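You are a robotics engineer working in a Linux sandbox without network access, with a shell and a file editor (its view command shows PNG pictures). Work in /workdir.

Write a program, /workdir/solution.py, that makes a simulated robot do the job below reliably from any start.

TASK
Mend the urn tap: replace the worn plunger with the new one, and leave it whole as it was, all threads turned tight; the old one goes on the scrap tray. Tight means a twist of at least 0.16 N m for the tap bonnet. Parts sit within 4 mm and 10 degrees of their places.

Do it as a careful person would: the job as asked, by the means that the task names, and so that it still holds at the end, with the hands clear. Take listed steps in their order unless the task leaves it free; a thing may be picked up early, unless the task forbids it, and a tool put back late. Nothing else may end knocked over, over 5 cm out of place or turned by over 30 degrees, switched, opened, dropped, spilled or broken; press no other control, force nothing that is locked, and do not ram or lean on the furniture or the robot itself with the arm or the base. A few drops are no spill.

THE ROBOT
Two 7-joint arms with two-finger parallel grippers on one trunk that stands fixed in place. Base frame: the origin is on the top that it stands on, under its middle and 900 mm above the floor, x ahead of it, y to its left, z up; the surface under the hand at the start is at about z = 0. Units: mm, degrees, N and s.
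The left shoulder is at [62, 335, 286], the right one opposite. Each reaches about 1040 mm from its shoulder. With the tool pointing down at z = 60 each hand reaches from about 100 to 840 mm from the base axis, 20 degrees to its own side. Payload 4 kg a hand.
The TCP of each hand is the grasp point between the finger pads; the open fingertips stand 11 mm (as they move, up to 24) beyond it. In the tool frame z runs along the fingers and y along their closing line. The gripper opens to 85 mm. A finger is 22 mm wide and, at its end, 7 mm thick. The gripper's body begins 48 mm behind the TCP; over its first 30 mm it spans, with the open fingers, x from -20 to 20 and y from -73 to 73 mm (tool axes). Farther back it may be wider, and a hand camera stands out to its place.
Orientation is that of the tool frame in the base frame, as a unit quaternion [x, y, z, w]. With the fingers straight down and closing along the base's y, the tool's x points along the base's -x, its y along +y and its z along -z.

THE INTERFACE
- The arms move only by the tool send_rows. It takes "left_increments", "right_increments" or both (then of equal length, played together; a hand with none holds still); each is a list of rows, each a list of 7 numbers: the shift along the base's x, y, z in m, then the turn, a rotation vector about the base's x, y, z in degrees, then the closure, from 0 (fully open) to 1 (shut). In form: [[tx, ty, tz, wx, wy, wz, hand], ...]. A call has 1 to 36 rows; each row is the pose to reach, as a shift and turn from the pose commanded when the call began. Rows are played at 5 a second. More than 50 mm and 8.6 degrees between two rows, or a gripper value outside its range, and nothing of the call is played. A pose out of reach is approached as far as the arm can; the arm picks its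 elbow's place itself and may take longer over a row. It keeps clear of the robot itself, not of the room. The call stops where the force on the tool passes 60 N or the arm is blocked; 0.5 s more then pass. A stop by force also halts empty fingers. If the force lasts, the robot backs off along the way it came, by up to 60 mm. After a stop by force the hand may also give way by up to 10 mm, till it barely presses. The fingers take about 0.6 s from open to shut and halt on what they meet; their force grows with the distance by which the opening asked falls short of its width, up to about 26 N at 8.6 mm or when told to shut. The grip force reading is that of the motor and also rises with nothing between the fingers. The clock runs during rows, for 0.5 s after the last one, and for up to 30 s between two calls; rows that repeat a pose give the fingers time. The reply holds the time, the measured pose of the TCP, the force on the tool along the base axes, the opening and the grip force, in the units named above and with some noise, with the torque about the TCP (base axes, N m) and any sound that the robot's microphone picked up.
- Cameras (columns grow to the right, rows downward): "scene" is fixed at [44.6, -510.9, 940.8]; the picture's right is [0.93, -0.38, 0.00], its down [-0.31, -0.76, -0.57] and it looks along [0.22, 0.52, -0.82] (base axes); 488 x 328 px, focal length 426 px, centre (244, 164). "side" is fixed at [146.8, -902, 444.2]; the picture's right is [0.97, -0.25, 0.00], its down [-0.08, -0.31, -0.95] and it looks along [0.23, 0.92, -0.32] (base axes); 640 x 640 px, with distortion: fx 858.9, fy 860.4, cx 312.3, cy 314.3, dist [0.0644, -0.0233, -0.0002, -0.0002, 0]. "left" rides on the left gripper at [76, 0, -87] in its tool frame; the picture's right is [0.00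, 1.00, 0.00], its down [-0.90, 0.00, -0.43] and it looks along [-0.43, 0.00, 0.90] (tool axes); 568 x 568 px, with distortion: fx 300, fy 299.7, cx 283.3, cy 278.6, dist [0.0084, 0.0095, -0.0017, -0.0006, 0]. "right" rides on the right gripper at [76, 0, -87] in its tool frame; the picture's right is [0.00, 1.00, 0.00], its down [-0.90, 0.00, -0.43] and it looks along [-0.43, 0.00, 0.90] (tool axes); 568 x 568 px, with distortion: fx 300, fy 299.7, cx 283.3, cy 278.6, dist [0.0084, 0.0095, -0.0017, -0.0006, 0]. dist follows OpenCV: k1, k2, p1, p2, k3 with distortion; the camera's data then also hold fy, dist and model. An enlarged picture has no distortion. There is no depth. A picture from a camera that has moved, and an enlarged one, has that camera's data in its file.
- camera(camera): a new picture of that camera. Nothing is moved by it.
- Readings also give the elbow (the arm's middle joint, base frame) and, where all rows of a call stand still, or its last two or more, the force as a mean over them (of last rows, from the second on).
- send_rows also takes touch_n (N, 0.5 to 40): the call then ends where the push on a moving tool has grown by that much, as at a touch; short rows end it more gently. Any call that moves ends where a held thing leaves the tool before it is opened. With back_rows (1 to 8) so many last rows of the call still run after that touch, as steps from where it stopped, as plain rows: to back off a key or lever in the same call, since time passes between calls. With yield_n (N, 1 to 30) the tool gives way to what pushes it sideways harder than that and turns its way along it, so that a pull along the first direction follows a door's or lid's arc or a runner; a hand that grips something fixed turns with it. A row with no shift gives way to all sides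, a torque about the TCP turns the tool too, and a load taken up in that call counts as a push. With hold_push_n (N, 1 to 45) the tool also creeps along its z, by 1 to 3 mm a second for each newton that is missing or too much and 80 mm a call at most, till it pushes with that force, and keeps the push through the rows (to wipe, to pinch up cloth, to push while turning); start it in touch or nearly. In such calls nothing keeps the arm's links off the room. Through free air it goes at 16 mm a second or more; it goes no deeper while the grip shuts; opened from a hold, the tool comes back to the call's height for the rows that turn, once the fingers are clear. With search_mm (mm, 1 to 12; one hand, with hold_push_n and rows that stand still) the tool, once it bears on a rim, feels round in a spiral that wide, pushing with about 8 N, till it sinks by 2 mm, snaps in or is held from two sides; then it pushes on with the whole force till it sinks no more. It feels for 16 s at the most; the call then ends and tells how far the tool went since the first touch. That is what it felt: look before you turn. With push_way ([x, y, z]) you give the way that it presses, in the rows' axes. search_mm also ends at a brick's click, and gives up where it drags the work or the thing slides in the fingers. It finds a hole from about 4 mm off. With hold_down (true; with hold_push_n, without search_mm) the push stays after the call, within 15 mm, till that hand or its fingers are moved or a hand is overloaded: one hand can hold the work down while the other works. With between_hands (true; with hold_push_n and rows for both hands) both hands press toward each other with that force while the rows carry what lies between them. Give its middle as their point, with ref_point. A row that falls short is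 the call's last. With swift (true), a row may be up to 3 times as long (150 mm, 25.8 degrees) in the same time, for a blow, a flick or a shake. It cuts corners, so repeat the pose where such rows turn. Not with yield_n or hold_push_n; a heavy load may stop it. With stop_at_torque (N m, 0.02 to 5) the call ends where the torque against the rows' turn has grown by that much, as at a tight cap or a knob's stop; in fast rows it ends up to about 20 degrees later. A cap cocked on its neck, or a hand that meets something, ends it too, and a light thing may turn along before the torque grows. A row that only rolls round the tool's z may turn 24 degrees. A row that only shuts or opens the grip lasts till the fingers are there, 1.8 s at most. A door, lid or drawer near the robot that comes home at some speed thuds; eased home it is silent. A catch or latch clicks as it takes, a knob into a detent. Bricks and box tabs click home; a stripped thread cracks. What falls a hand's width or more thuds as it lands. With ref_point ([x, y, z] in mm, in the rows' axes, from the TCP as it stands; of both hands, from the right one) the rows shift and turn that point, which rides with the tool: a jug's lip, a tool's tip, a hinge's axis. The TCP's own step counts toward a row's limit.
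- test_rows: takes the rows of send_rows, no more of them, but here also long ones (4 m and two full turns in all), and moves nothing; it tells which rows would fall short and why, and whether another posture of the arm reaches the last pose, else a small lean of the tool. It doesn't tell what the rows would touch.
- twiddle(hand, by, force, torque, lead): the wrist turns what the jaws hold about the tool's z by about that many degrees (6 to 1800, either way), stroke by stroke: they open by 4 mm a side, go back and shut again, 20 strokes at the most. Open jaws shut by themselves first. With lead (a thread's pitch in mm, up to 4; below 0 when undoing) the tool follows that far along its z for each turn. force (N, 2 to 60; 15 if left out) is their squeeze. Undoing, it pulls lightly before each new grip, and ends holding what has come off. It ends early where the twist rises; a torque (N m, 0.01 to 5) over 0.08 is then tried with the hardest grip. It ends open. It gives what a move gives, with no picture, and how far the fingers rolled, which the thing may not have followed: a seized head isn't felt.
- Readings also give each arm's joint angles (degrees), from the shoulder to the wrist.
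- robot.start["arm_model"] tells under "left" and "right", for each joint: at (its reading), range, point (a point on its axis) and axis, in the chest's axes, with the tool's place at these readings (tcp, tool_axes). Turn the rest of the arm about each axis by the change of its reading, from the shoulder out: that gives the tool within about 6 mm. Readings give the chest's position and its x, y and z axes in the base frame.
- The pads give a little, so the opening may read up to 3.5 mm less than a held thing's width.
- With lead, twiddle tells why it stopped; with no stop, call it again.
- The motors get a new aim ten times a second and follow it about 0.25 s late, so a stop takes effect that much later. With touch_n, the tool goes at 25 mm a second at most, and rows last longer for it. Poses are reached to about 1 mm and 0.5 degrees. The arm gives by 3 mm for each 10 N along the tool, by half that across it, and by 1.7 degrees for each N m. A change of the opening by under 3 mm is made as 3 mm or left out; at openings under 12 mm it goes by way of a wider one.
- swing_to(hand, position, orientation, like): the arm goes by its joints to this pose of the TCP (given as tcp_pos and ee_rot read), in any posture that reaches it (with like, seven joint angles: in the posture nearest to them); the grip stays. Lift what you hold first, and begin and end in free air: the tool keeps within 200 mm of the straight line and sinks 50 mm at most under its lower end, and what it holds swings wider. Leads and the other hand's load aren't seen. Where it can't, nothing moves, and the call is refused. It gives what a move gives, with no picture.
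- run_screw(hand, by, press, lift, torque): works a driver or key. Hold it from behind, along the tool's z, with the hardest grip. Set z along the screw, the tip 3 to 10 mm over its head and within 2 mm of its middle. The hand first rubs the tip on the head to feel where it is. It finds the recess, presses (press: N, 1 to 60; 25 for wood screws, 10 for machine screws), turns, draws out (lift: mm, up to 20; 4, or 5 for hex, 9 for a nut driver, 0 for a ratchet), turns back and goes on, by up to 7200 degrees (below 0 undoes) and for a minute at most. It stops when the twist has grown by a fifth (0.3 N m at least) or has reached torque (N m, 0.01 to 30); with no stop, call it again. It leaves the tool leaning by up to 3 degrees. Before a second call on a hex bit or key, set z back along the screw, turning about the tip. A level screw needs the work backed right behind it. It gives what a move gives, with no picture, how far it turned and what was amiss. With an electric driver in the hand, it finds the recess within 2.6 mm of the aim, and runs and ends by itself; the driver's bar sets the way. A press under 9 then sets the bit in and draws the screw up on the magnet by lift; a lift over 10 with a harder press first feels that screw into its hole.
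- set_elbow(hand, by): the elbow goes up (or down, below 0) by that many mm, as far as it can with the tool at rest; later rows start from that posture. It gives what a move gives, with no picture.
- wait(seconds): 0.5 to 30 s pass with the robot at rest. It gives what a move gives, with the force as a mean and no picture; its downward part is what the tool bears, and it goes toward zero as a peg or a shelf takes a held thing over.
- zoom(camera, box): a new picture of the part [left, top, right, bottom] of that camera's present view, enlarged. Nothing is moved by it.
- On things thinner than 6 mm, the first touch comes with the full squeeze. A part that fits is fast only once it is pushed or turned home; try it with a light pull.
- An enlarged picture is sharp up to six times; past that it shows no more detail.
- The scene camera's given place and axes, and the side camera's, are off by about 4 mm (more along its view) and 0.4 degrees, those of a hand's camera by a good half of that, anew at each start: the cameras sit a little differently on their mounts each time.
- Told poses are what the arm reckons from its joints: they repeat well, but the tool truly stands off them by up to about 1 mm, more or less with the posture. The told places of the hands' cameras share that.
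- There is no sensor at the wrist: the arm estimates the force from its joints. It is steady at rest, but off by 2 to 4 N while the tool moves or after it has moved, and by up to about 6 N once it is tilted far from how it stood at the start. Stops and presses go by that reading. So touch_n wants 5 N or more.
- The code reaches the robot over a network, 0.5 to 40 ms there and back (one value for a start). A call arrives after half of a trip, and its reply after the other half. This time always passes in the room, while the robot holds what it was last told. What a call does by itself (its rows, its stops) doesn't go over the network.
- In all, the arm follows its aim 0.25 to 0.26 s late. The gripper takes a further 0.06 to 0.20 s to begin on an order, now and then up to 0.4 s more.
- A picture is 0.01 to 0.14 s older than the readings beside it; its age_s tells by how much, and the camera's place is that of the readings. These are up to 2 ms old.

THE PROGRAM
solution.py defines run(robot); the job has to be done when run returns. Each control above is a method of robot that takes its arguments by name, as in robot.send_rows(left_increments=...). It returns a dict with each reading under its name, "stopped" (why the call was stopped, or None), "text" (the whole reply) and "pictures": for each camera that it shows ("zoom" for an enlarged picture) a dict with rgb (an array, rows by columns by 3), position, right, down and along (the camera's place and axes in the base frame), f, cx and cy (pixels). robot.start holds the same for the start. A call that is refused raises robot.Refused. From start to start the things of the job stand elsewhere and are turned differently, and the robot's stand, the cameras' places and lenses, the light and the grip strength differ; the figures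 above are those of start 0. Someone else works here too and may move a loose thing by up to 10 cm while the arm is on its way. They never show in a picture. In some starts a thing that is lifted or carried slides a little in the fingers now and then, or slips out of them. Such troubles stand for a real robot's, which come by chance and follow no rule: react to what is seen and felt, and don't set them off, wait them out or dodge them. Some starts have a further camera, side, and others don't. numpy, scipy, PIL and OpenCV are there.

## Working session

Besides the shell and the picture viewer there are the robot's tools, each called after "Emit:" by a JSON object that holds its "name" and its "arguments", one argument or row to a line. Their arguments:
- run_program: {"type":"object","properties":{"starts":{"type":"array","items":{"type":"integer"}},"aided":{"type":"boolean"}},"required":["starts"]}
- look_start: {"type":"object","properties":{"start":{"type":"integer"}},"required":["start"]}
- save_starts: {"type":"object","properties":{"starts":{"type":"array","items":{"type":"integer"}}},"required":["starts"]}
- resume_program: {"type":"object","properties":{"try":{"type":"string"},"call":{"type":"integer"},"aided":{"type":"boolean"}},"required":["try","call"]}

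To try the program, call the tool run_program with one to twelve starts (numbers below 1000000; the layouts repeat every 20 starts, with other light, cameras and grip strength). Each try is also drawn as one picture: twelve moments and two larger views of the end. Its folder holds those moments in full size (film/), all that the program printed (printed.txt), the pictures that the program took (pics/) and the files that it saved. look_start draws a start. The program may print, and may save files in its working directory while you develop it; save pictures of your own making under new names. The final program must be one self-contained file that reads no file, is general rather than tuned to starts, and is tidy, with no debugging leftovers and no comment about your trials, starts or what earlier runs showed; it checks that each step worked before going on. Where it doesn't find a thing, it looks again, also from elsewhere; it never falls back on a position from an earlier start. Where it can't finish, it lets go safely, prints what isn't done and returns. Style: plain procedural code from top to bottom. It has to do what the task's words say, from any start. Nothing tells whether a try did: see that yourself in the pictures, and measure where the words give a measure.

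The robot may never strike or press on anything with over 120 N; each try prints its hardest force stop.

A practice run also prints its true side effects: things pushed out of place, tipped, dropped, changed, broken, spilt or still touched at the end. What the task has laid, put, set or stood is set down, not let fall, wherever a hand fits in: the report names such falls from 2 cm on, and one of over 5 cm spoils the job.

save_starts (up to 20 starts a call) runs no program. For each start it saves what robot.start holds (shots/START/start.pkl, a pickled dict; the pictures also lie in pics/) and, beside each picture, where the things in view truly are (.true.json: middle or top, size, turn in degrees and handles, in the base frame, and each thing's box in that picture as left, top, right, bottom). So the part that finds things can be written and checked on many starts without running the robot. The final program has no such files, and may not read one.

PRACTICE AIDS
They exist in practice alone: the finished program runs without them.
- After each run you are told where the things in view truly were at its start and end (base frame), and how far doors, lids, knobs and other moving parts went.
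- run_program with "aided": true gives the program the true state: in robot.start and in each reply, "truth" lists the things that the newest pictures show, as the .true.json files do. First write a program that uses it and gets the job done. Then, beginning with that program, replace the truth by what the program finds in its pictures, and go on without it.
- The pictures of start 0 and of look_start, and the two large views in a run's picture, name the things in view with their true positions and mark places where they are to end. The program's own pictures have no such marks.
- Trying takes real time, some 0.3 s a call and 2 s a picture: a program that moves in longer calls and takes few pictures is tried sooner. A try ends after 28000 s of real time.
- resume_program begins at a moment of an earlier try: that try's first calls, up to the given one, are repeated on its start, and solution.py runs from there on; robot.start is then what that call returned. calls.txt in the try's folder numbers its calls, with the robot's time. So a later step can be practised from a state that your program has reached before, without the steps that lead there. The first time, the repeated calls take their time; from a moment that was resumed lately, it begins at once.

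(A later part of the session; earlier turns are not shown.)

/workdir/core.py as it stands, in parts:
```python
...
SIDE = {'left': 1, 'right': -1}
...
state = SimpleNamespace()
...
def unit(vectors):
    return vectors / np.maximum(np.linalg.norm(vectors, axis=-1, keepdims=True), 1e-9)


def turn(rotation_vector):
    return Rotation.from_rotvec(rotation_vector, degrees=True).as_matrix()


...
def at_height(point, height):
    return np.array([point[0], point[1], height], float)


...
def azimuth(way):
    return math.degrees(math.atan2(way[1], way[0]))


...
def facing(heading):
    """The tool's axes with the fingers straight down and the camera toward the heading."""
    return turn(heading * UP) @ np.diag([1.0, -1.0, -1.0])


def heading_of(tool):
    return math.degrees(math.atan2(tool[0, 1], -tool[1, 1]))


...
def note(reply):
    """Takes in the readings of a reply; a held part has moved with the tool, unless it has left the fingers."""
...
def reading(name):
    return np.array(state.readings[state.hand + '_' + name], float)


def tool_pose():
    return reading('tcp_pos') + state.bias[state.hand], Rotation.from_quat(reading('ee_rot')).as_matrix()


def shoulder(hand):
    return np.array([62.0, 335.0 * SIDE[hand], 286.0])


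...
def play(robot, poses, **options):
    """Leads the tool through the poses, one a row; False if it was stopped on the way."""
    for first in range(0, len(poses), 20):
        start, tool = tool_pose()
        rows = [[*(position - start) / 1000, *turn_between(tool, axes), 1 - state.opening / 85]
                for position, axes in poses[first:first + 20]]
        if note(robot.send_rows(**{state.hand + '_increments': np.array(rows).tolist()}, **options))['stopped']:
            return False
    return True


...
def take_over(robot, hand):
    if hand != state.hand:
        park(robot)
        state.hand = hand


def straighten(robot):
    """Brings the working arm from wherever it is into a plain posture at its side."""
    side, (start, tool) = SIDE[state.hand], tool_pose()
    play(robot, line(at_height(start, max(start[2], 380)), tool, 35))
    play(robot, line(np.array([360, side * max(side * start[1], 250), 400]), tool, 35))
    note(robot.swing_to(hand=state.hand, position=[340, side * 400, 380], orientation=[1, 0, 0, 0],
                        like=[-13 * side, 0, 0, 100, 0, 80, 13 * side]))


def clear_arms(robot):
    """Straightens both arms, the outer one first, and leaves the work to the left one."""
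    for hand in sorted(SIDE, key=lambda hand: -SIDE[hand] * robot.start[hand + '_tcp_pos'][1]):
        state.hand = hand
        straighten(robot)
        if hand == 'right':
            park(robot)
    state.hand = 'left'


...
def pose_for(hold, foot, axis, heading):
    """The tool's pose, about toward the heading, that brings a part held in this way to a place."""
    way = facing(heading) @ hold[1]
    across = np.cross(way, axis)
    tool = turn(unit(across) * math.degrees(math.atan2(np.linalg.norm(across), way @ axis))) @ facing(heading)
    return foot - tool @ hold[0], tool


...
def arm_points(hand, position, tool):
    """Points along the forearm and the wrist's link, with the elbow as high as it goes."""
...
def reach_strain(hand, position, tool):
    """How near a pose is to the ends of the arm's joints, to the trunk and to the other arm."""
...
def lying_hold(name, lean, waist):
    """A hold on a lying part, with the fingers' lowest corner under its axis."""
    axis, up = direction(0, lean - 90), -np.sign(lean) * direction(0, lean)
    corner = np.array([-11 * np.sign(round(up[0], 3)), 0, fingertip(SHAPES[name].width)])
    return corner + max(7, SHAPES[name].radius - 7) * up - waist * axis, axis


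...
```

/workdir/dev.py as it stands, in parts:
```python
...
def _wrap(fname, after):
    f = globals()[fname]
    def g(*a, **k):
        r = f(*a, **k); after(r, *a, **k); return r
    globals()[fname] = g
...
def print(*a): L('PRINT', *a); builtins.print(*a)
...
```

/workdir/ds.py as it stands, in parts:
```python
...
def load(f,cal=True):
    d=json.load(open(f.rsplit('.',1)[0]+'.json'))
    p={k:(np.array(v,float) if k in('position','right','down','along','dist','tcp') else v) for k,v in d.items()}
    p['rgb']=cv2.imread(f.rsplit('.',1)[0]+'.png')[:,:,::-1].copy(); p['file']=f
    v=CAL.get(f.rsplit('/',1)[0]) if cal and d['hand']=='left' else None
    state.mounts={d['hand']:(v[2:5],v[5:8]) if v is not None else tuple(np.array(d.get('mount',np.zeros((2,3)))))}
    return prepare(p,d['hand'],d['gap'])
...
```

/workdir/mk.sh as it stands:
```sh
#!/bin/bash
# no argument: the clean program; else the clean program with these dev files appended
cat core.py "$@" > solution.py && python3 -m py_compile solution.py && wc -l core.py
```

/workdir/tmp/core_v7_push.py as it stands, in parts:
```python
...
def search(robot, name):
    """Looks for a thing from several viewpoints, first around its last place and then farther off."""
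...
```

View /workdir/runs/034_start307/film.png

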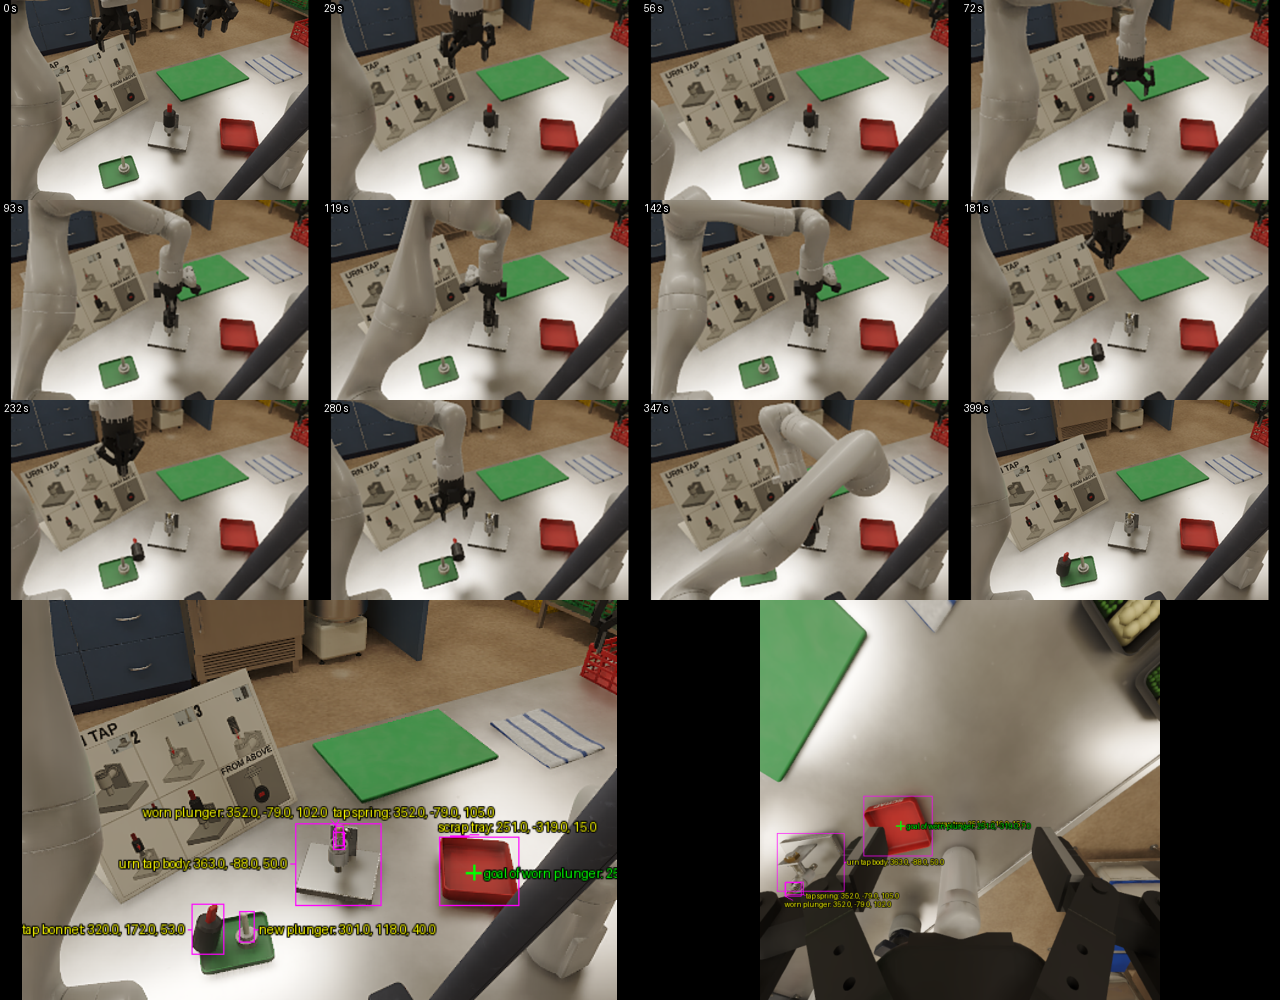

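```bash
cd /workdir && ls runs/034_start307 | grep -v "^[po][0-9]" ; sed -n 176,200p runs/034_start307/calls.txt | cut -c1-400; cat mkres.py
```

```text
calls.txt
film
film.png
log.txt
pics
printed.txt
solution.py
176 315.6 s zoom
177 318.1 s send_rows
178 322.6 s send_rows
179 324.4 s send_rows
180 328.9 s send_rows
181 329.6 s send_rows
182 330.6 s wait
183 330.7 s zoom
184 331.5 s send_rows
185 335.4 s send_rows
186 336.2 s send_rows
187 337.5 s send_rows
188 339.0 s send_rows
189 341.3 s send_rows
190 347.1 s send_rows
191 347.8 s send_rows
192 348.6 s send_rows
193 351.2 s send_rows
194 352.0 s send_rows
195 352.7 s send_rows
196 353.4 s send_rows
197 354.2 s send_rows
198 354.9 s send_rows
199 355.6 s send_rows
200 356.4 s send_rows
# mkres.py RUN CALL NAME GOAL MISHAPS : writes dev_res.py, which rebuilds the state of an earlier try at a call and goes on with one step
import sys,re,json,glob
run,call,name,goal,mish=sys.argv[1:6]; call=int(call)
log=[l for l in open('runs/%s/log.txt'%run) if l.split()[0].isdigit()]
early=[l for l in log if int(l.split()[0])<=call]
mounts={m[1]:[list(map(float,m[k].split())) for k in (2,3)] for l in early if (m:=re.search(r'calibrated (\w+) \[(.*?)\] \[(.*?)\]',l))}
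bracket=[float(l.split()[3]) for l in early if ' bracket ' in l][0]; lever=[float(l.split()[3]) for l in early if ' lever ' in l][0]
n=max(int(m[1]) for l in early if (m:=re.search(r'fit p(\d+)',l)))
j=json.load(open('runs/%s/p%03d.json'%(run,n+1)))
open('dev_res.py','w').write(f'''
def _run(robot):
    vars(state).update(readings=dict(robot.start), hand={j['hand']!r}, opening=40, held=None, hold=None, bias={{h: np.zeros(3) for h in SIDE}},
        mounts={{h: tuple(np.array(v)) for h, v in {mounts!r}.items()}}, places={{k: tuple(np.array(v)) for k, v in {j['places']!r}.items()}},
        trays={{}}, lever={lever}, lever_home={lever}, bracket={bracket}, mishaps=0, chance=np.random.default_rng(0))
    robot.start = dict(robot.start, pictures={{h: robot.camera(camera=h)['pictures'][h] for h in SIDE}})
    lift(robot, 60); straighten(robot)
    for v in VIEWPOINTS[::-1]: survey(robot, v)
    note_clutter()
    _carry, todo = carry, [{mish}]
    def first(*a):
        if todo:
            state.mishaps = todo.pop() - 1
            raise Mishap('resumed')
        return _carry(*a)
    globals()['carry'] = first
    try: bring(robot, {name!r}, {goal!r})
    except Unfinished as e: print(e)
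_wrap('choose_push', lambda r, *a: L('SLIP push', r[0], r[1][0], r[1][1][:, 2], r[2]))
_wrap('push_clear', lambda r, *a: L('SLIP pushed', r, state.hand, tool_pose()[0], tool_pose()[1][:, 2]))
''')
```

```bash
cd /workdir && grep -c . runs/034_start305/log.txt; grep -n "feel 30" -B6 -A3 runs/034_start305/log.txt | cut -c1-200; ls runs/034_start307/film
```

```text
106
60-168 273.9   feel 9 False tcp [244.57 217.74  73.05] miss [-0.01 -0.34  0.05] F [-0.9 -0.6  2.1] 
61-171 277.4 picked new plunger right hold [ 0.12 -0.   69.45] gap 9.9 gripN 30.8 F [-0.6 -1.2  0.2] j [ 50.  56. -47.  72.  41.  68. -23.]
62-176 282.6   fit p027 neck [142.02  60.24   0.23] axis [0.   0.06] share 0.97 scan 0.74 
63-178 283.9   fit p028 new plunger [133.62  37.52 120.53] axis [0.23 0.06] share 0.96 scan 0.21 true-est [-0.7  1.4  0.5] tilt 0 yaw -98.0
64-178 283.9   hold [-0.19 -0.18 69.49] 0.0
65-180 287.8    stop send_rows [141.9, 62.6, 163.8] F [-1.3, -0.3, 0.3] g 9.9 stopped in row 12 (right hand): the force on the tool changed by as much as was asked; the commanded pose now lies on the 
66:180 287.8   feel 30 True tcp [142.11  61.07 163.33] miss [ 0.07  0.67 31.84] F [-1.3 -0.3  0.3] [142.33  61.26  93.84]
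67-182 288.9   fit p029 new plunger [142.49  60.58  95.43] axis [-0.57 -1.26] share 0.94 scan 0.73 true-est [-0.4  0.7  0.6] tilt 1 yaw -98.0
68-182 288.9   hold [ 0.33  0.02 67.57] -1.0
69-186 292.3   fit p030 neck [142.16  60.3    0.18] axis [0.   0.06] share 0.97 scan 0.79 
70-188 293.5   fit p031 new plunger [136.    37.16 119.34] axis [0.23 0.11] share 0.92 scan 0.23 true-est [-0.2  0.8  0.7] tilt 0 yaw -97.0
71-188 293.5   hold [ 0.17 -0.   67.75] -1.0
72:190 298.5   feel 30 False tcp [142.04  61.87 135.48] miss [-0.38  0.6   5.74] F [-0.2 -5.  14.5] [141.91  60.71  67.74]
73-192 299.6   fit p032 new plunger [141.84  60.86  67.87] axis [-0.11 -0.06] share 0.92 scan 0.33 true-est [-0.8  1.   0.1] tilt 0 yaw -97.0
74-192 299.6   hold [ 0.39 -0.16 67.75] -1.2
75-198 308.9    stop send_rows [142.5, 62.6, 160.9] F [1.3, -2.2, 5.7] g 0.0 stopped in row 17 (right hand): the force on the tool changed by as much as was asked; the commanded pose now lies on the r
00_0s.png
01_29s.png
02_56s.png
03_72s.png
04_93s.png
05_119s.png
06_142s.png
07_181s.png
08_232s.png
09_280s.png
10_347s.png
11_399s.png
```

```bash
cd /workdir && cat > solution.py <<'EOF'
import numpy as np
def show(r):
    print(r['left_tcp_pos'], r['left_ee_rot'], r['left_joint angles'], r['left_elbow'], r.get('stopped'))
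def run(robot):
    show(robot.start); print(robot.start['text'][:700])
    print({k: (v['range'] if isinstance(v, dict) else v) for k, v in enumerate(robot.start.get('arm_model', {}).get('left', {}).get('joints', []))})
    print(robot.start['right_tcp_pos'], robot.start['right_joint angles'])
    r = robot.camera(camera='scene')
EOF
python3 - <<'EOF'
import pickle,glob
s=pickle.load(open(sorted(glob.glob('/workdir/shots/*/start.pkl'))[0],'rb'))
print(s['arm_model']['left'])
EOF
```

```text
{'at': [17.29, 34.65, -20.6, 63.77, 11.62, 83.48, 144.19], 'range': [[-175.0, 175.0], [-126.0, 126.0], [-175.0, 175.0], [2.0, 145.0], [-175.0, 175.0], [-117.0, 117.0], [-175.0, 175.0]], 'point': [[60.0, 330.0, -128.3], [61.6, 335.1, 0.0], [177.7, 305.7, 173.1], [288.4, 265.0, 347.4], [452.8, 138.7, 325.0], [538.0, 77.0, 313.0], [537.9, 76.9, 145.5]], 'axis': [[0.0, 0.0, -1.0], [0.2972, 0.9548, 0.0], [0.5429, -0.169, 0.8226], [0.5545, 0.8078, -0.2], [0.8057, -0.5812, -0.1138], [0.585, 0.811, 0.0], [-0.0002, 0.0002, -1.0]], 'slides': [False, False, False, False, False, False, False], 'tcp': [537.9, 76.9, 3.5], 'tool_axes': [[-1.0, -0.0001, 0.0002], [-0.0001, 1.0, 0.0002], [-0.0002, 0.0002, -1.0]]}
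```

Emit:
{"name": "resume_program", "arguments": {
  "try": "034_start307",
  "call": 190,
  "aided": true
}}

```text
start 307: the program ran to its end; ended at 347 s after 1 calls; force stops 0; side effects: ut bonnet is still touched; picture: runs/035_start307/film.png
truly, at the start (base frame, mm): urn tap body middle [364.0, -88.0, 50.0], turned -129.0 degrees; new plunger middle [300.0, 116.0, 40.0], turned -97.0 degrees; tap bonnet middle [352.0, -79.0, 135.0], turned -129.0 degrees; scrap tray middle [251.0, -319.0, 15.0], turned 57.0 degrees; urn tap leaflet middle [628.0, 120.0, 133.0], turned -73.0 degrees; chopping board middle [650.0, -420.0, 7.0], turned 90.0 degrees; spares tray middle [302.0, 136.0, 9.0], turned -97.0 degrees
truly, at the end (base frame, mm): urn tap body middle [363.0, -88.0, 50.0], turned -129.0 degrees; new plunger middle [301.0, 118.0, 40.0], turned -98.0 degrees; tap spring middle [352.0, -79.0, 105.0], turned -129.0 degrees; tap bonnet middle [223.0, -8.0, 203.0], turned 107.0 degrees; worn plunger middle [352.0, -79.0, 102.0], turned -129.0 degrees; scrap tray middle [251.0, -319.0, 15.0], turned 57.0 degrees; spares tray middle [305.0, 138.0, 9.0], turned -102.0 degrees; urn tap leaflet middle [628.0, 120.0, 133.0], turned -73.0 degrees
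[230.1, -8.0, 211.2] [0.963, 0.011, -0.27, 0.006] [88.8, 58.3, 89.3, 95.9, 123.7, -117.5, -175.1] [79.1, -31.1, 500.9] None
time: 347.1
left_tcp_pos: [230.1, -8.0, 211.2]
left_ee_rot: [0.963, 0.011, -0.27, 0.006]
left_contact_force: [0.0, -1.1, -1.3]
left_moment: [0.13, -0.08, -0.18]
left_finger_gap: 40.3
left_gripper_force: 34.1
left_joint angles: [88.8, 58.3, 89.3, 95.9, 123.7, -117.5, -175.1]
left_elbow: [79.1, -31.1, 500.9]
right_tcp_pos: [290.7, -588.3, 380.1]
right_ee_rot: [0.914, -0.406, 0.001, 0.001]
right_contact_force: [0.0, -0.2, -0.1]
right_moment: [-0.06, 0.02, 0.14]
right_finger_gap: 85.1
right_gripper_force: 0.1
right_joint angles: [-34.5, 4.0, 15.2, 89.0, -1.0, 86.9, 1.8]
right_elbow: [81.9, -352.0, 704.9]
left joints allow a turn about the tool's z of: [360.0, 0.0]
chest position: [-0.1, -0.1, 28
{}
[290.7, -588.3, 380.1] [-34.5, 4.0, 15.2, 89.0, -1.0, 86.9, 1.8]
```

```bash
cd /workdir && python3 - <<'EOF'
import glob,re,numpy as np
rows=[]
for f in sorted(glob.glob('runs/0[23]*/log.txt')):
    last=None
    for l in open(f):
        m=re.search(r'choose (.*) (left|right) hold \[.*\] (-?\d+)',l)
        if m: last=int(m[3])
        m=re.search(r'picked (.*) (left|right) hold.* j \[(.*)\]',l)
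        if m:
            j=np.array(m[3].split(),float); rows.append((j[5],f[5:-8],m[1],m[2],last,j.astype(int).tolist()))
rows.sort()
print(len(rows))
for r in rows[:25]: print(r)
print([r[0] for r in rows if r[4]==-40])
EOF
```

```text
Traceback (most recent call last):
  File "<stdin>", line 11, in <module>
TypeError: '<' not supported between instances of 'int' and 'NoneType'
```

```bash
cd /workdir && python3 - <<'EOF'
import pickle,glob,numpy as np
for f in sorted(glob.glob('shots/*/start.pkl'),key=lambda f:int(f.split('/')[1])):
    s=pickle.load(open(f,'rb'))
    print(f.split('/')[1],np.round(s['left_joint angles']).astype(int).tolist(),np.round(s['right_joint angles']).astype(int).tolist())
EOF
```

```text
0 [17, 35, -21, 64, 12, 84, 144] [-46, 32, -83, 88, 32, 87, 143]
1 [-2, 4, -16, 98, 1, 78, 166] [35, 27, -4, 61, 2, 92, 142]
2 [12, 35, -30, 61, 16, 88, 142] [26, 26, 64, 86, -23, 83, -142]
3 [8, 4, -25, 94, 2, 82, 146] [13, 4, -20, 88, 1, 88, 146]
4 [27, 13, -16, 85, 4, 82, 137] [-50, 38, -92, 94, 39, 88, 137]
5 [125, -40, 68, 103, 37, 93, 120] [21, 22, -17, 74, 6, 84, 143]
6 [5, 19, -30, 88, 10, 76, 144] [119, -32, 73, 104, 31, 87, 130]
7 [21, 23, -20, 65, 8, 93, 141] [25, 29, 61, 79, -25, 87, -146]
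8 [18, 23, -21, 80, 8, 79, 141] [18, 2, -13, 88, 0, 90, 149]
9 [-8, 7, -25, 102, 3, 72, 162] [6, 23, -34, 84, 13, 77, 138]
10 [-41, 18, -56, 95, 15, 75, 163] [42, 19, -3, 84, 1, 77, 135]
11 [2, 17, 32, 81, -9, 85, -151] [47, 21, 0, 77, 0, 82, 133]
12 [9, 5, -26, 88, 2, 88, 145] [-11, 18, -46, 90, 13, 78, 144]
13 [49, 10, 61, 88, -9, 88, -168] [34, 15, -9, 85, 2, 80, 136]
14 [14, 11, 44, 87, -8, 85, -150] [46, 20, 0, 73, 0, 87, 134]
15 [27, 25, -13, 64, 5, 92, 141] [114, -41, 77, 103, 40, 88, 138]
16 [23, 1, -7, 91, 0, 88, 150] [0, 20, -37, 87, 12, 77, 142]
17 [-12, 26, -42, 80, 17, 81, 150] [7, 5, -29, 87, 3, 88, 144]
18 [-28, 22, -51, 87, 17, 80, 156] [-9, 19, -48, 84, 14, 83, 142]
19 [16, 11, -27, 85, 5, 86, 138] [-27, 31, -63, 85, 28, 81, 143]
```

```bash
cd /workdir && cat > t40.py <<'EOF'
import glob,re,numpy as np
import core
rows=[]
for f in sorted(glob.glob('runs/0[23]*/log.txt')):
    last=0
    for l in open(f):
        m=re.search(r'choose (.*) (left|right) hold \[.*\] (-?\d+)',l)
        if m: last=int(m[3])
        m=re.search(r'picked (.*) (left|right) hold.* j \[(.*)\]',l)
        if m:
            j=np.array(m[3].split(),float); rows.append((j[5],f[5:-8],m[1],m[2],last,j.astype(int).tolist()))
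rows.sort()
print(len(rows))
for r in rows[:22]: print(r)
print([int(r[0]) for r in rows if r[4]==-40])
# model's bend at the failing pose
foot=np.array([201.37,-48.28,23.5]); 
import json
j=json.load(open('runs/034_start307/'+sorted(glob.glob('runs/034_start307/p*.json'))[-1].split('/')[-1]))
print(j['places']['bonnet'])
foot,axis=map(np.array,j['places']['bonnet'])
hold=core.lying_hold('bonnet',-40,38)
p,t=core.pose_for(hold,foot,axis,core.azimuth(axis)+(0 if hold[1][0]>0 else 180))
e,w=core.arm_points('left',p,t)[0][[0,-1]]
print(p,t[:,2],core.heading_of(t),'elbow',e,'wrist',w,'bend',np.degrees(np.arccos(core.unit(w-e)@t[:,2])),core.reach_strain('left',p,t))
for h in (100,215):
    p2=core.at_height(p,h); e,w=core.arm_points('left',p2,t)[0][[0,-1]]; print(h,np.linalg.norm(w-core.shoulder('left')),np.degrees(np.arccos(core.unit(w-e)@t[:,2])))
EOF
python3 t40.py
```

```text
468
(np.float64(-31.0), '034_start307', 'bonnet', 'left', -40, [7, 52, -24, 132, 101, -31, -3])
(np.float64(1.0), '029_start236', 'bonnet', 'right', -40, [-30, 69, -55, 132, -45, 1, 142])
(np.float64(7.0), '026_start122', 'new plunger', 'left', 90, [43, 27, -14, 141, 2, 7, -137])
(np.float64(8.0), '031_start208', 'new plunger', 'right', 90, [50, 26, -14, 134, 13, 8, 4])
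(np.float64(9.0), '025_start123', 'bonnet', 'left', -40, [-5, 72, -61, 108, 51, 9, 32])
(np.float64(11.0), '025_start122', 'new plunger', 'left', -40, [-58, 70, -58, 129, 25, 11, 76])
(np.float64(19.0), '026_start128', 'spring', 'right', 90, [26, 28, 0, 132, 0, 19, -124])
(np.float64(20.0), '030_start1000', 'spring', 'left', 0, [72, 25, -2, 135, 2, 20, 0])
(np.float64(21.0), '027_start200', 'spring', 'left', 0, [71, 25, -2, 135, 3, 21, -1])
(np.float64(22.0), '027_start203', 'spring', 'left', 0, [50, 26, -16, 135, 20, 22, -24])
(np.float64(23.0), '034_start300', 'bonnet', 'left', 0, [69, 23, 1, 134, -1, 23, 9])
(np.float64(24.0), '028_start215', 'bonnet', 'right', 0, [56, 24, -21, 135, 21, 24, -73])
(np.float64(24.0), '030_start1003', 'bonnet', 'left', 0, [46, 24, -21, 134, 22, 24, -23])
(np.float64(25.0), '029_start235', 'bonnet', 'right', 0, [56, 24, -21, 134, 21, 25, -73])
(np.float64(25.0), '034_start303', 'new plunger', 'left', 0, [15, 16, -2, 138, 2, 25, -3])
(np.float64(26.0), '027_start203', 'new plunger', 'left', 0, [13, 16, -4, 138, 2, 26, -3])
(np.float64(26.0), '029_start234', 'spring', 'right', 0, [58, 29, -21, 129, 24, 26, -98])
(np.float64(26.0), '030_start1003', 'new plunger', 'left', 0, [14, 16, -2, 138, 2, 26, -3])
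(np.float64(27.0), '021_start115', 'new plunger', 'left', 0, [53, 17, 6, 136, -4, 27, 1])
(np.float64(27.0), '026_start123', 'new plunger', 'left', 0, [-8, 19, -29, 137, 20, 27, -23])
(np.float64(27.0), '027_start200', 'new plunger', 'left', 0, [47, 17, 8, 136, -6, 27, 11])
(np.float64(27.0), '030_start1000', 'new plunger', 'left', 0, [49, 17, 12, 136, -8, 27, 14])
[-31, 1, 9, 11, 28, 49, 50, 57, 58, 63, 76, 84, 99]
[[187.88240680721842, -41.391896353061654, 21.7], [0.5664062369248329, 0.8241261886220156, 0.0]]
[215.01220459  -1.91779563  29.66499477] [-0.43389235 -0.63131729 -0.64278761] -124.50000000000001 elbow [361.25155784 187.5884892  542.82552757] wrist [349.30188702 193.47490476 228.60775997] bend 49.69317340503569 1.1923454123712698
100 320.5296273969947 51.92878025469725
215 344.87835251693105 61.15915053091868
```

```bash
cd /workdir && cat > t41.py <<'EOF'
import pickle,numpy as np,core
from core import turn
np.set_printoptions(suppress=True,precision=0,linewidth=200)
s=pickle.load(open('shots/0/start.pkl','rb'))
def fk(hand,joints,elbow=False):
    m=s['arm_model'][hand]; p,t=np.array(m['tcp']),np.array(m['tool_axes']).T
    for point,axis,ch in list(zip(np.array(m['point']),np.array(m['axis']),np.array(joints)-m['at']))[::-1]:
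        r=turn(ch*axis); p,t=point+r@(p-point),r@t
    return p+s['chest position'],t
if __name__=='__main__':
    a=np.array([88.8,58.3,89.3,95.9,123.7,-117.5,-175.1]); b=np.array([-13,0,0,100,0,80,13.])
    for u in np.linspace(0,1,11):
        p,t=fk('left',a+u*(b-a)); print(round(u,1),p,t[:,2]*100)
EOF
python3 t41.py
cat > solution.py <<'EOF'
import numpy as np
from scipy.spatial.transform import Rotation
def show(r):
    print(r['time'], r['left_tcp_pos'], r['left_ee_rot'], r['left_joint angles'], r['left_elbow'], r['left_finger_gap'], r.get('stopped'))
def run(robot):
    r = robot.start
    def line(to):
        d = (np.array(to) - r['left_tcp_pos']) / 1000; n = int(np.linalg.norm(d) / .035) + 1
        return robot.send_rows(left_increments=[[*(d * k / n), 0, 0, 0, 1] for k in range(1, n + 1)])
    r = line([230, -8, 380]); show(r); print(r['text'][-300:])
    r = line([360, 250, 400]); show(r); print(r['text'][-300:])
    for kw in (dict(position=[340, 400, 380], orientation=[1, 0, 0, 0], like=[-13, 0, 0, 100, 0, 80, 13]),
               dict(position=[340, 400, 380], orientation=[1, 0, 0, 0]),
               dict(position=[340, 400, 500], orientation=[1, 0, 0, 0], like=[-13, 0, 0, 80, 0, 100, 13]),
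               dict(position=[500, 400, 380], orientation=[1, 0, 0, 0], like=[-13, 20, 0, 80, 0, 80, 13])):
        try:
            r = robot.swing_to(hand='left', **kw); show(r)
        except robot.Refused as e: print(kw, e)
EOF
```

```text
0.0 [231.  -8. 211.] [-52.  -2. -85.]
0.1 [357. -46. 189.] [-27. -32. -91.]
0.2 [498. -60. 211.] [  8. -55. -83.]
0.3 [635. -17. 268.] [ 46. -59. -66.]
0.4 [738.  90. 331.] [ 76. -42. -49.]
0.5 [780. 236. 375.] [ 90. -11. -41.]
0.6 [755. 377. 385.] [ 86.  21. -46.]
0.7 [678. 473. 367.] [ 68.  40. -61.]
0.8 [574. 503. 341.] [ 44.  41. -80.]
0.9 [466. 471. 328.] [ 21.  25. -95.]
1.0 [362. 399. 342.] [   0.   -0. -100.]
```

Emit:
{"name": "resume_program", "arguments": {
  "try": "034_start307",
  "call": 190,
  "aided": true
}}

```text
start 307: the program ran to its end; ended at 354 s after 6 calls; force stops 0; side effects: ut bonnet is still touched; picture: runs/036_start307/film.png
truly, at the start (base frame, mm): urn tap body middle [364.0, -88.0, 50.0], turned -129.0 degrees; new plunger middle [300.0, 116.0, 40.0], turned -97.0 degrees; tap bonnet middle [352.0, -79.0, 135.0], turned -129.0 degrees; scrap tray middle [251.0, -319.0, 15.0], turned 57.0 degrees; urn tap leaflet middle [628.0, 120.0, 133.0], turned -73.0 degrees; chopping board middle [650.0, -420.0, 7.0], turned 90.0 degrees; spares tray middle [302.0, 136.0, 9.0], turned -97.0 degrees
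truly, at the end (base frame, mm): urn tap body middle [363.0, -88.0, 50.0], turned -129.0 degrees; new plunger middle [301.0, 118.0, 40.0], turned -98.0 degrees; tap spring middle [352.0, -79.0, 105.0], turned -129.0 degrees; tap bonnet middle [337.0, 400.0, 372.0], turned 102.0 degrees; worn plunger middle [352.0, -79.0, 102.0], turned -129.0 degrees; scrap tray middle [251.0, -319.0, 15.0], turned 57.0 degrees
347.8 [229.7, -6.7, 215.0] [0.963, 0.011, -0.269, 0.006] [89.1, 57.8, 89.5, 95.9, 124.2, -117.5, -175.1] [78.1, -29.3, 504.8] 40.7 None
_finger_gap: 85.1
right_gripper_force: 0.1
right_joint angles: [-34.5, 4.0, 15.2, 89.0, -1.0, 87.0, 1.8]
right_elbow: [81.9, -352.0, 704.9]
left joints allow a turn about the tool's z of: [360.0, 0.0]
chest position: [-0.1, -0.1, 285.9]
chest axes: [[1.0, 0.0, 0.0], [0.0, 1.0, 0.0], [0.0, 0.0, 1.0]]
350.4 [346.8, 224.8, 379.9] [0.964, 0.01, -0.265, 0.008] [45.5, 24.8, 52.6, 77.8, 162.4, -117.5, -175.2] [192.2, 206.0, 665.9] 40.7 None
_finger_gap: 85.1
right_gripper_force: 0.0
right_joint angles: [-34.5, 4.0, 15.2, 89.0, -1.0, 87.0, 1.8]
right_elbow: [81.9, -352.0, 704.9]
left joints allow a turn about the tool's z of: [360.0, 0.0]
chest position: [-0.1, -0.1, 285.9]
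chest axes: [[1.0, 0.0, 0.0], [0.0, 1.0, 0.0], [0.0, 0.0, 1.0]]
{'position': [340, 400, 380], 'orientation': [1, 0, 0, 0], 'like': [-13, 0, 0, 100, 0, 80, 13]} it found no way there; nothing moved
354.1 [340.6, 399.7, 380.1] [1.0, -0.002, -0.003, -0.001] [76.3, 20.1, 118.8, 97.6, 162.7, -92.5, -136.5] [110.0, 188.0, 679.0] 40.7 None
{'position': [340, 400, 500], 'orientation': [1, 0, 0, 0], 'like': [-13, 0, 0, 80, 0, 100, 13]} it found no way there; nothing moved
{'position': [500, 400, 380], 'orientation': [1, 0, 0, 0], 'like': [-13, 20, 0, 80, 0, 80, 13]} it found no way there; nothing moved
```

```bash
cd /workdir && python3 - <<'EOF'
s = open('core.py').read()
old = s[s.index('def straighten(robot):'):s.index('def clear_arms(robot):')]
new = '''def swing(robot, position, tool, joints):
    orientation = Rotation.from_matrix(tool).as_quat().tolist()
    note(robot.swing_to(hand=state.hand, position=position, orientation=orientation, like=joints))


def straighten(robot):
    """Brings the working arm from wherever it is into a plain posture at its side.

    A wrist that is bent over backward is turned over on the way, with the tool in line with the forearm.
    """
    side, (start, tool) = SIDE[state.hand], tool_pose()
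    play(robot, line(at_height(start, max(start[2], 380)), tool, 35))
    play(robot, line(np.array([360, side * max(side * start[1], 250), 400]), tool, 35))
    forearm_roll, wrist_bend = reading('joint angles')[4:6].tolist()
    for angle in (forearm_roll, 0) if wrist_bend < 0 else ():
        swing(robot, [485, side * 335, 420], turn([0, -65, 0]) @ facing(0), [0, -20, 0, 135, angle, 0, -angle])
    swing(robot, [340, side * 400, 380], facing(0), [-13 * side, 0, 0, 100, 0, 80, 13 * side])


'''
s = s.replace(old, new)
old = """        if note(robot.send_rows(**{state.hand + '_increments': np.array(rows).tolist()}, **options))['stopped']:
            return False
    return True
"""
assert old in s
open('core.py', 'w').write(s)
EOF
cat > dev_flip.py <<'EOF'

def _run(robot):
    vars(state).update(readings=dict(robot.start), hand='left', opening=0, held=None, hold=None, bias={h: np.zeros(3) for h in SIDE}, places={})
    def show(tag): builtins.print(tag, state.hand, reading('tcp_pos').round(), reading('joint angles').round(), reading('finger_gap'))
    _wrap('swing', lambda r, *a: show('   swung'))
    def attempt():
        try: straighten(robot)
        except robot.Refused as e: show('REFUSED ' + str(e))
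    attempt()
    for hand in ('left', 'right'):
        take_over(robot, hand); side = SIDE[hand]
        if hand == 'right': straighten(robot)
        for roll, spin, at in ((170, 60, (330, 100, 300)), (-170, -60, (400, 300, 300)), (150, -20, (280, 60, 330)), (-150, 100, (280, 60, 330))):
            try:
                swing(robot, [485, side * 335, 420], turn([0, -65, 0]) @ facing(0), [0, -20, 0, 135, 0, 0, 0])
                swing(robot, [485, side * 335, 420], turn([0, -65, 0]) @ facing(0), [0, -20, 0, 135, roll, 0, -roll])
                swing(robot, [340, side * 400, 380], facing(0), [-13 * side, 0, 0, 100, roll, -80, -roll])
                play(robot, line(np.array(at) * [1, side, 1], facing(spin), 35))
            except robot.Refused as e: show('setup refused ' + str(e))
            show('FROM'); attempt()
EOF
./mk.sh dev.py dev_flip.py
```

```text
1236 core.py
```

Emit:
{"name": "resume_program", "arguments": {
  "try": "034_start307",
  "call": 190,
  "aided": true
}}

```text
start 307: the program ran to its end; ended at 567 s after 59 calls; force stops 0; side effects: ut bonnet is still touched; picture: runs/037_start307/film.png
truly, at the start (base frame, mm): urn tap body middle [364.0, -88.0, 50.0], turned -129.0 degrees; new plunger middle [300.0, 116.0, 40.0], turned -97.0 degrees; tap bonnet middle [352.0, -79.0, 135.0], turned -129.0 degrees; scrap tray middle [251.0, -319.0, 15.0], turned 57.0 degrees; urn tap leaflet middle [628.0, 120.0, 133.0], turned -73.0 degrees; chopping board middle [650.0, -420.0, 7.0], turned 90.0 degrees; spares tray middle [302.0, 136.0, 9.0], turned -97.0 degrees
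truly, at the end (base frame, mm): urn tap body middle [363.0, -88.0, 50.0], turned -129.0 degrees; new plunger middle [301.0, 118.0, 40.0], turned -98.0 degrees; tap spring middle [352.0, -79.0, 105.0], turned -129.0 degrees; tap bonnet middle [291.0, 591.0, 369.0], turned 150.0 degrees; worn plunger middle [352.0, -79.0, 102.0], turned -129.0 degrees; scrap tray middle [251.0, -319.0, 15.0], turned 57.0 degrees
[  40.   22.   47.   75.  166. -118. -175.] 40.3
FROM left [357. 250. 399.] [  40.   22.   47.   75.  166. -118. -175.] 40.3
REFUSED it found no way there; nothing moved left [357. 250. 399.] [  40.   22.   47.   75.  166. -118. -175.] 40.3
   swung right [ 340. -400.  380.] [11. -4. 23. 97.  2. 87. 12.] 0.0
   swung right [ 485. -335.  420.] [  2. -20.   2. 134.   1.   0.  -0.] 0.0
   swung right [ 485. -335.  420.] [  3. -20.   4. 134.   1.   0.   0.] 0.0
   swung right [ 340. -400.  380.] [ -88.   -6.  -65.   95.  174.  -88. -156.] 0.0
FROM right [ 330. -100.  299.] [ -82.  -29.  -90.   99.  151.  -82. -124.] 0.0
   swung right [ 485. -335.  420.] [   2.  -20.    2.  134.  151.   -1. -150.] 0.0
   swung right [ 485. -336.  420.] [   3.  -20.    4.  134.  151.    0. -150.] 0.0
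   swung right [ 340. -400.  380.] [11. -4. 23. 97.  2. 87. 12.] 0.0
   swung right [ 485. -335.  420.] [  3. -20.   3. 134.   1.   0.  -0.] 0.0
   swung right [ 485. -335.  420.] [  3. -20.   4. 134.   1.   0.  -0.] 0.0
   swung right [ 340. -400.  380.] [  87.  -30.   63.   98. -153.  -96.  155.] 0.0
FROM right [ 400. -300.  300.] [ 116.  -21.   93.  104. -159.  -76.   91.] 0.0
   swung right [ 485. -336.  420.] [   3.  -20.    3.  134. -145.   -1.  146.] 0.0
   swung right [ 485. -335.  420.] [   3.  -20.    4.  135. -144.    1.  146.] 0.0
   swung right [ 340. -400.  380.] [ 7. -4. 19. 97.  1. 87. 12.] 0.0
   swung right [ 485. -335.  420.] [  3. -20.   3. 134.   1.   0.   0.] 0.0
   swung right [ 485. -335.  420.] [  2. -20.   3. 135.   1.  -0.   0.] 0.0
   swung right [ 340. -400.  380.] [  77.   20.  120.   98.  162.  -92. -136.] 0.0
FROM right [283. -78. 331.] [  99.   58.  130.   99.  133. -117. -176.] 0.0
   swung right [ 484. -335.  420.] [   2.  -20.    3.  134.  137.   -1. -136.] 0.0
   swung right [ 485. -335.  420.] [   2.  -20.    4.  134.  137.   -1. -136.] 0.0
   swung right [ 340. -400.  380.] [13. -5. 24. 97.  2. 87. 12.] 0.0
   swung right [ 485. -335.  420.] [  2. -20.   3. 134.   2.   0.  -1.] 0.0
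   swung right [ 485. -335.  420.] [  2. -20.   3. 134.   2.   0.  -1.] 0.0
   swung right [ 340. -400.  380.] [  87.  -30.   63.   98. -154.  -96.  155.] 0.0
FROM right [279. -59. 330.] [ 174.  -47.   68.   98. -137. -101.  175.] 0.0
   swung right [ 485. -335.  420.] [   1.  -20.    2.  135. -123.    0.  124.] 0.0
   swung right [ 485. -335.  420.] [   2.  -20.    3.  135. -123.    0.  124.] 0.0
   swung right [ 340. -400.  380.] [ 5. -4. 18. 97.  1. 87. 12.] 0.0
```

```bash
cd /workdir && head -32 runs/037_start307/printed.txt | cut -c1-150
```

```text
REFUSED it found no way there; nothing moved left [347. 226. 380.] [  45.   25.   53.   78.  162. -118. -175.] 40.3
setup refused it found no way there; nothing moved left [347. 226. 380.] [  45.   25.   53.   78.  162. -118. -175.] 40.3
FROM left [347. 226. 380.] [  45.   25.   53.   78.  162. -118. -175.] 40.3
REFUSED it found no way there; nothing moved left [350. 234. 384.] [  43.   24.   50.   77.  164. -118. -175.] 40.3
setup refused it found no way there; nothing moved left [350. 234. 384.] [  43.   24.   50.   77.  164. -118. -175.] 40.3
FROM left [350. 234. 384.] [  43.   24.   50.   77.  164. -118. -175.] 40.3
REFUSED it found no way there; nothing moved left [354. 243. 391.] [  41.   23.   48.   76.  165. -118. -175.] 40.3
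setup refused it found no way there; nothing moved left [354. 243. 391.] [  41.   23.   48.   76.  165. -118. -175.] 40.3
FROM left [354. 243. 391.] [  41.   23.   48.   76.  165. -118. -175.] 40.3
REFUSED it found no way there; nothing moved left [357. 250. 399.] [  40.   22.   47.   75.  166. -118. -175.] 40.3
setup refused it found no way there; nothing moved left [357. 250. 399.] [  40.   22.   47.   75.  166. -118. -175.] 40.3
FROM left [357. 250. 399.] [  40.   22.   47.   75.  166. -118. -175.] 40.3
REFUSED it found no way there; nothing moved left [357. 250. 399.] [  40.   22.   47.   75.  166. -118. -175.] 40.3
   swung right [ 340. -400.  380.] [11. -4. 23. 97.  2. 87. 12.] 0.0
   swung right [ 485. -335.  420.] [  2. -20.   2. 134.   1.   0.  -0.] 0.0
   swung right [ 485. -335.  420.] [  3. -20.   4. 134.   1.   0.   0.] 0.0
   swung right [ 340. -400.  380.] [ -88.   -6.  -65.   95.  174.  -88. -156.] 0.0
FROM right [ 330. -100.  299.] [ -82.  -29.  -90.   99.  151.  -82. -124.] 0.0
   swung right [ 485. -335.  420.] [   2.  -20.    2.  134.  151.   -1. -150.] 0.0
   swung right [ 485. -336.  420.] [   3.  -20.    4.  134.  151.    0. -150.] 0.0
   swung right [ 340. -400.  380.] [11. -4. 23. 97.  2. 87. 12.] 0.0
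   swung right [ 485. -335.  420.] [  3. -20.   3. 134.   1.   0.  -0.] 0.0
   swung right [ 485. -335.  420.] [  3. -20.   4. 134.   1.   0.  -0.] 0.0
   swung right [ 340. -400.  380.] [  87.  -30.   63.   98. -153.  -96.  155.] 0.0
FROM right [ 400. -300.  300.] [ 116.  -21.   93.  104. -159.  -76.   91.] 0.0
   swung right [ 485. -336.  420.] [   3.  -20.    3.  134. -145.   -1.  146.] 0.0
   swung right [ 485. -335.  420.] [   3.  -20.    4.  135. -144.    1.  146.] 0.0
   swung right [ 340. -400.  380.] [ 7. -4. 19. 97.  1. 87. 12.] 0.0
   swung right [ 485. -335.  420.] [  3. -20.   3. 134.   1.   0.   0.] 0.0
   swung right [ 485. -335.  420.] [  2. -20.   3. 135.   1.  -0.   0.] 0.0
   swung right [ 340. -400.  380.] [  77.   20.  120.   98.  162.  -92. -136.] 0.0
FROM right [283. -78. 331.] [  99.   58.  130.   99.  133. -117. -176.] 0.0
```

```bash
cd /workdir && python3 - <<'EOF'
import numpy as np, itertools
from t41 import fk
np.set_printoptions(suppress=True,precision=0,linewidth=200)
def dev(a,b,hand='left'):
    a,b=np.array(a,float),np.array(b,float)
    P=np.array([fk(hand,a+u*(b-a))[0] for u in np.linspace(0,1,41)])
    d=P[-1]-P[0]; t=np.clip((P-P[0])@d/max(d@d,1e-6),0,1)
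    return round(np.linalg.norm(P-P[0]-t[:,None]*d,axis=1).max()), round(min(P[0,2],P[-1,2])-P[:,2].min())
stuck=[45,25,53,78,162,-118,-175]
print('stuck->stage',dev(stuck,[0,-20,0,135,162,0,-162]))
print('anyhome->stage',dev([76,20,119,98,163,-92,-137],[0,-20,0,135,163,0,-163]))
print('stuck->anyhome',dev(stuck,[76,20,119,98,163,-92,-137]))
for a in ([-82,-29,-90,99,151,-82,-124],[116,-21,93,104,-159,-76,91],[99,58,130,99,133,-117,-176],[174,-47,68,98,-137,-101,175]):
    print(a,dev(a,[0,-20,0,135,a[4],0,-a[4]],'right'), dev([0,-20,0,135,a[4],0,-a[4]],[13,0,0,100,0,80,-13],'right'))
print(dev([0,-20,0,135,163,0,-163],[-13,0,0,100,0,80,13]))
EOF
```

```text
stuck->stage (94, 69)
anyhome->stage (130, 101)
stuck->anyhome (16, 6)
[-82, -29, -90, 99, 151, -82, -124] (51, 0) (163, 1)
[116, -21, 93, 104, -159, -76, 91] (22, 0) (248, 1)
[99, 58, 130, 99, 133, -117, -176] (172, 115) (143, 2)
[174, -47, 68, 98, -137, -101, 175] (80, 0) (220, 1)
(252, 1)
```

```bash
cd /workdir && cat > t42.py <<'EOF'
import numpy as np
from t41 import fk
np.set_printoptions(suppress=True,precision=0,linewidth=200)
def dev(a,b,hand='left'):
    a,b=np.array(a,float),np.array(b,float)
    P=np.array([fk(hand,a+u*(b-a))[0] for u in np.linspace(0,1,41)])
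    d=P[-1]-P[0]; t=np.clip((P-P[0])@d/max(d@d,1e-6),0,1)
    return round(np.linalg.norm(P-P[0]-t[:,None]*d,axis=1).max()), round(min(P[0,2],P[-1,2])-P[:,2].min())
cases=[('left',[45,25,53,78,162,-118,-175]),('left',[76,20,119,98,163,-92,-137])]+[('right',a) for a in ([-82,-29,-90,99,151,-82,-124],[116,-21,93,104,-159,-76,91],[99,58,130,99,133,-117,-176],[174,-47,68,98,-137,-101,175],[-88,-6,-65,95,174,-88,-156],[87,-30,63,98,-153,-96,155])]
for j2,j4 in ((-20,135),(-25,125),(-30,120),(-35,115),(-20,110),(-30,100)):
    print(j2,j4,fk('left',[0,j2,0,j4,0,0,0])[0],[dev(a,[0,j2,0,j4,a[4],0,-a[4]],h) for h,a in cases],'| home',[dev([0,j2,0,j4,r,0,-r],[-13,0,0,100,0,80,13]) for r in (170,-170,120,0)])
EOF
python3 t42.py
```

```text
-20 135 [482. 329. 418.] [(94, 69), (130, 101), (51, 0), (22, 0), (172, 115), (80, 0), (54, 29), (14, 0)] | home [(260, 1), (185, 1), (196, 2), (47, 9)]
-25 125 [497. 329. 559.] [(117, 39), (144, 70), (61, 0), (48, 0), (211, 84), (55, 0), (74, 8), (35, 0)] | home [(249, 0), (161, 0), (197, 0), (64, 0)]
-30 120 [473. 329. 650.] [(128, 25), (153, 55), (77, 0), (72, 0), (232, 66), (63, 0), (89, 3), (55, 0)] | home [(244, 0), (181, 0), (197, 0), (77, 0)]
-35 115 [433. 329. 739.] [(143, 16), (166, 44), (98, 0), (100, 0), (253, 50), (90, 0), (107, 1), (78, 0)] | home [(243, 0), (201, 0), (200, 0), (94, 0)]
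-20 110 [540. 329. 681.] [(145, 28), (169, 44), (79, 0), (65, 0), (248, 67), (57, 0), (91, 1), (46, 0)] | home [(245, 0), (178, 0), (200, 0), (86, 0)]
-30 100 [436. 329. 864.] [(180, 11), (204, 24), (126, 0), (130, 0), (294, 37), (110, 0), (135, 0), (100, 0)] | home [(246, 0), (216, 0), (210, 0), (125, 0)]
```

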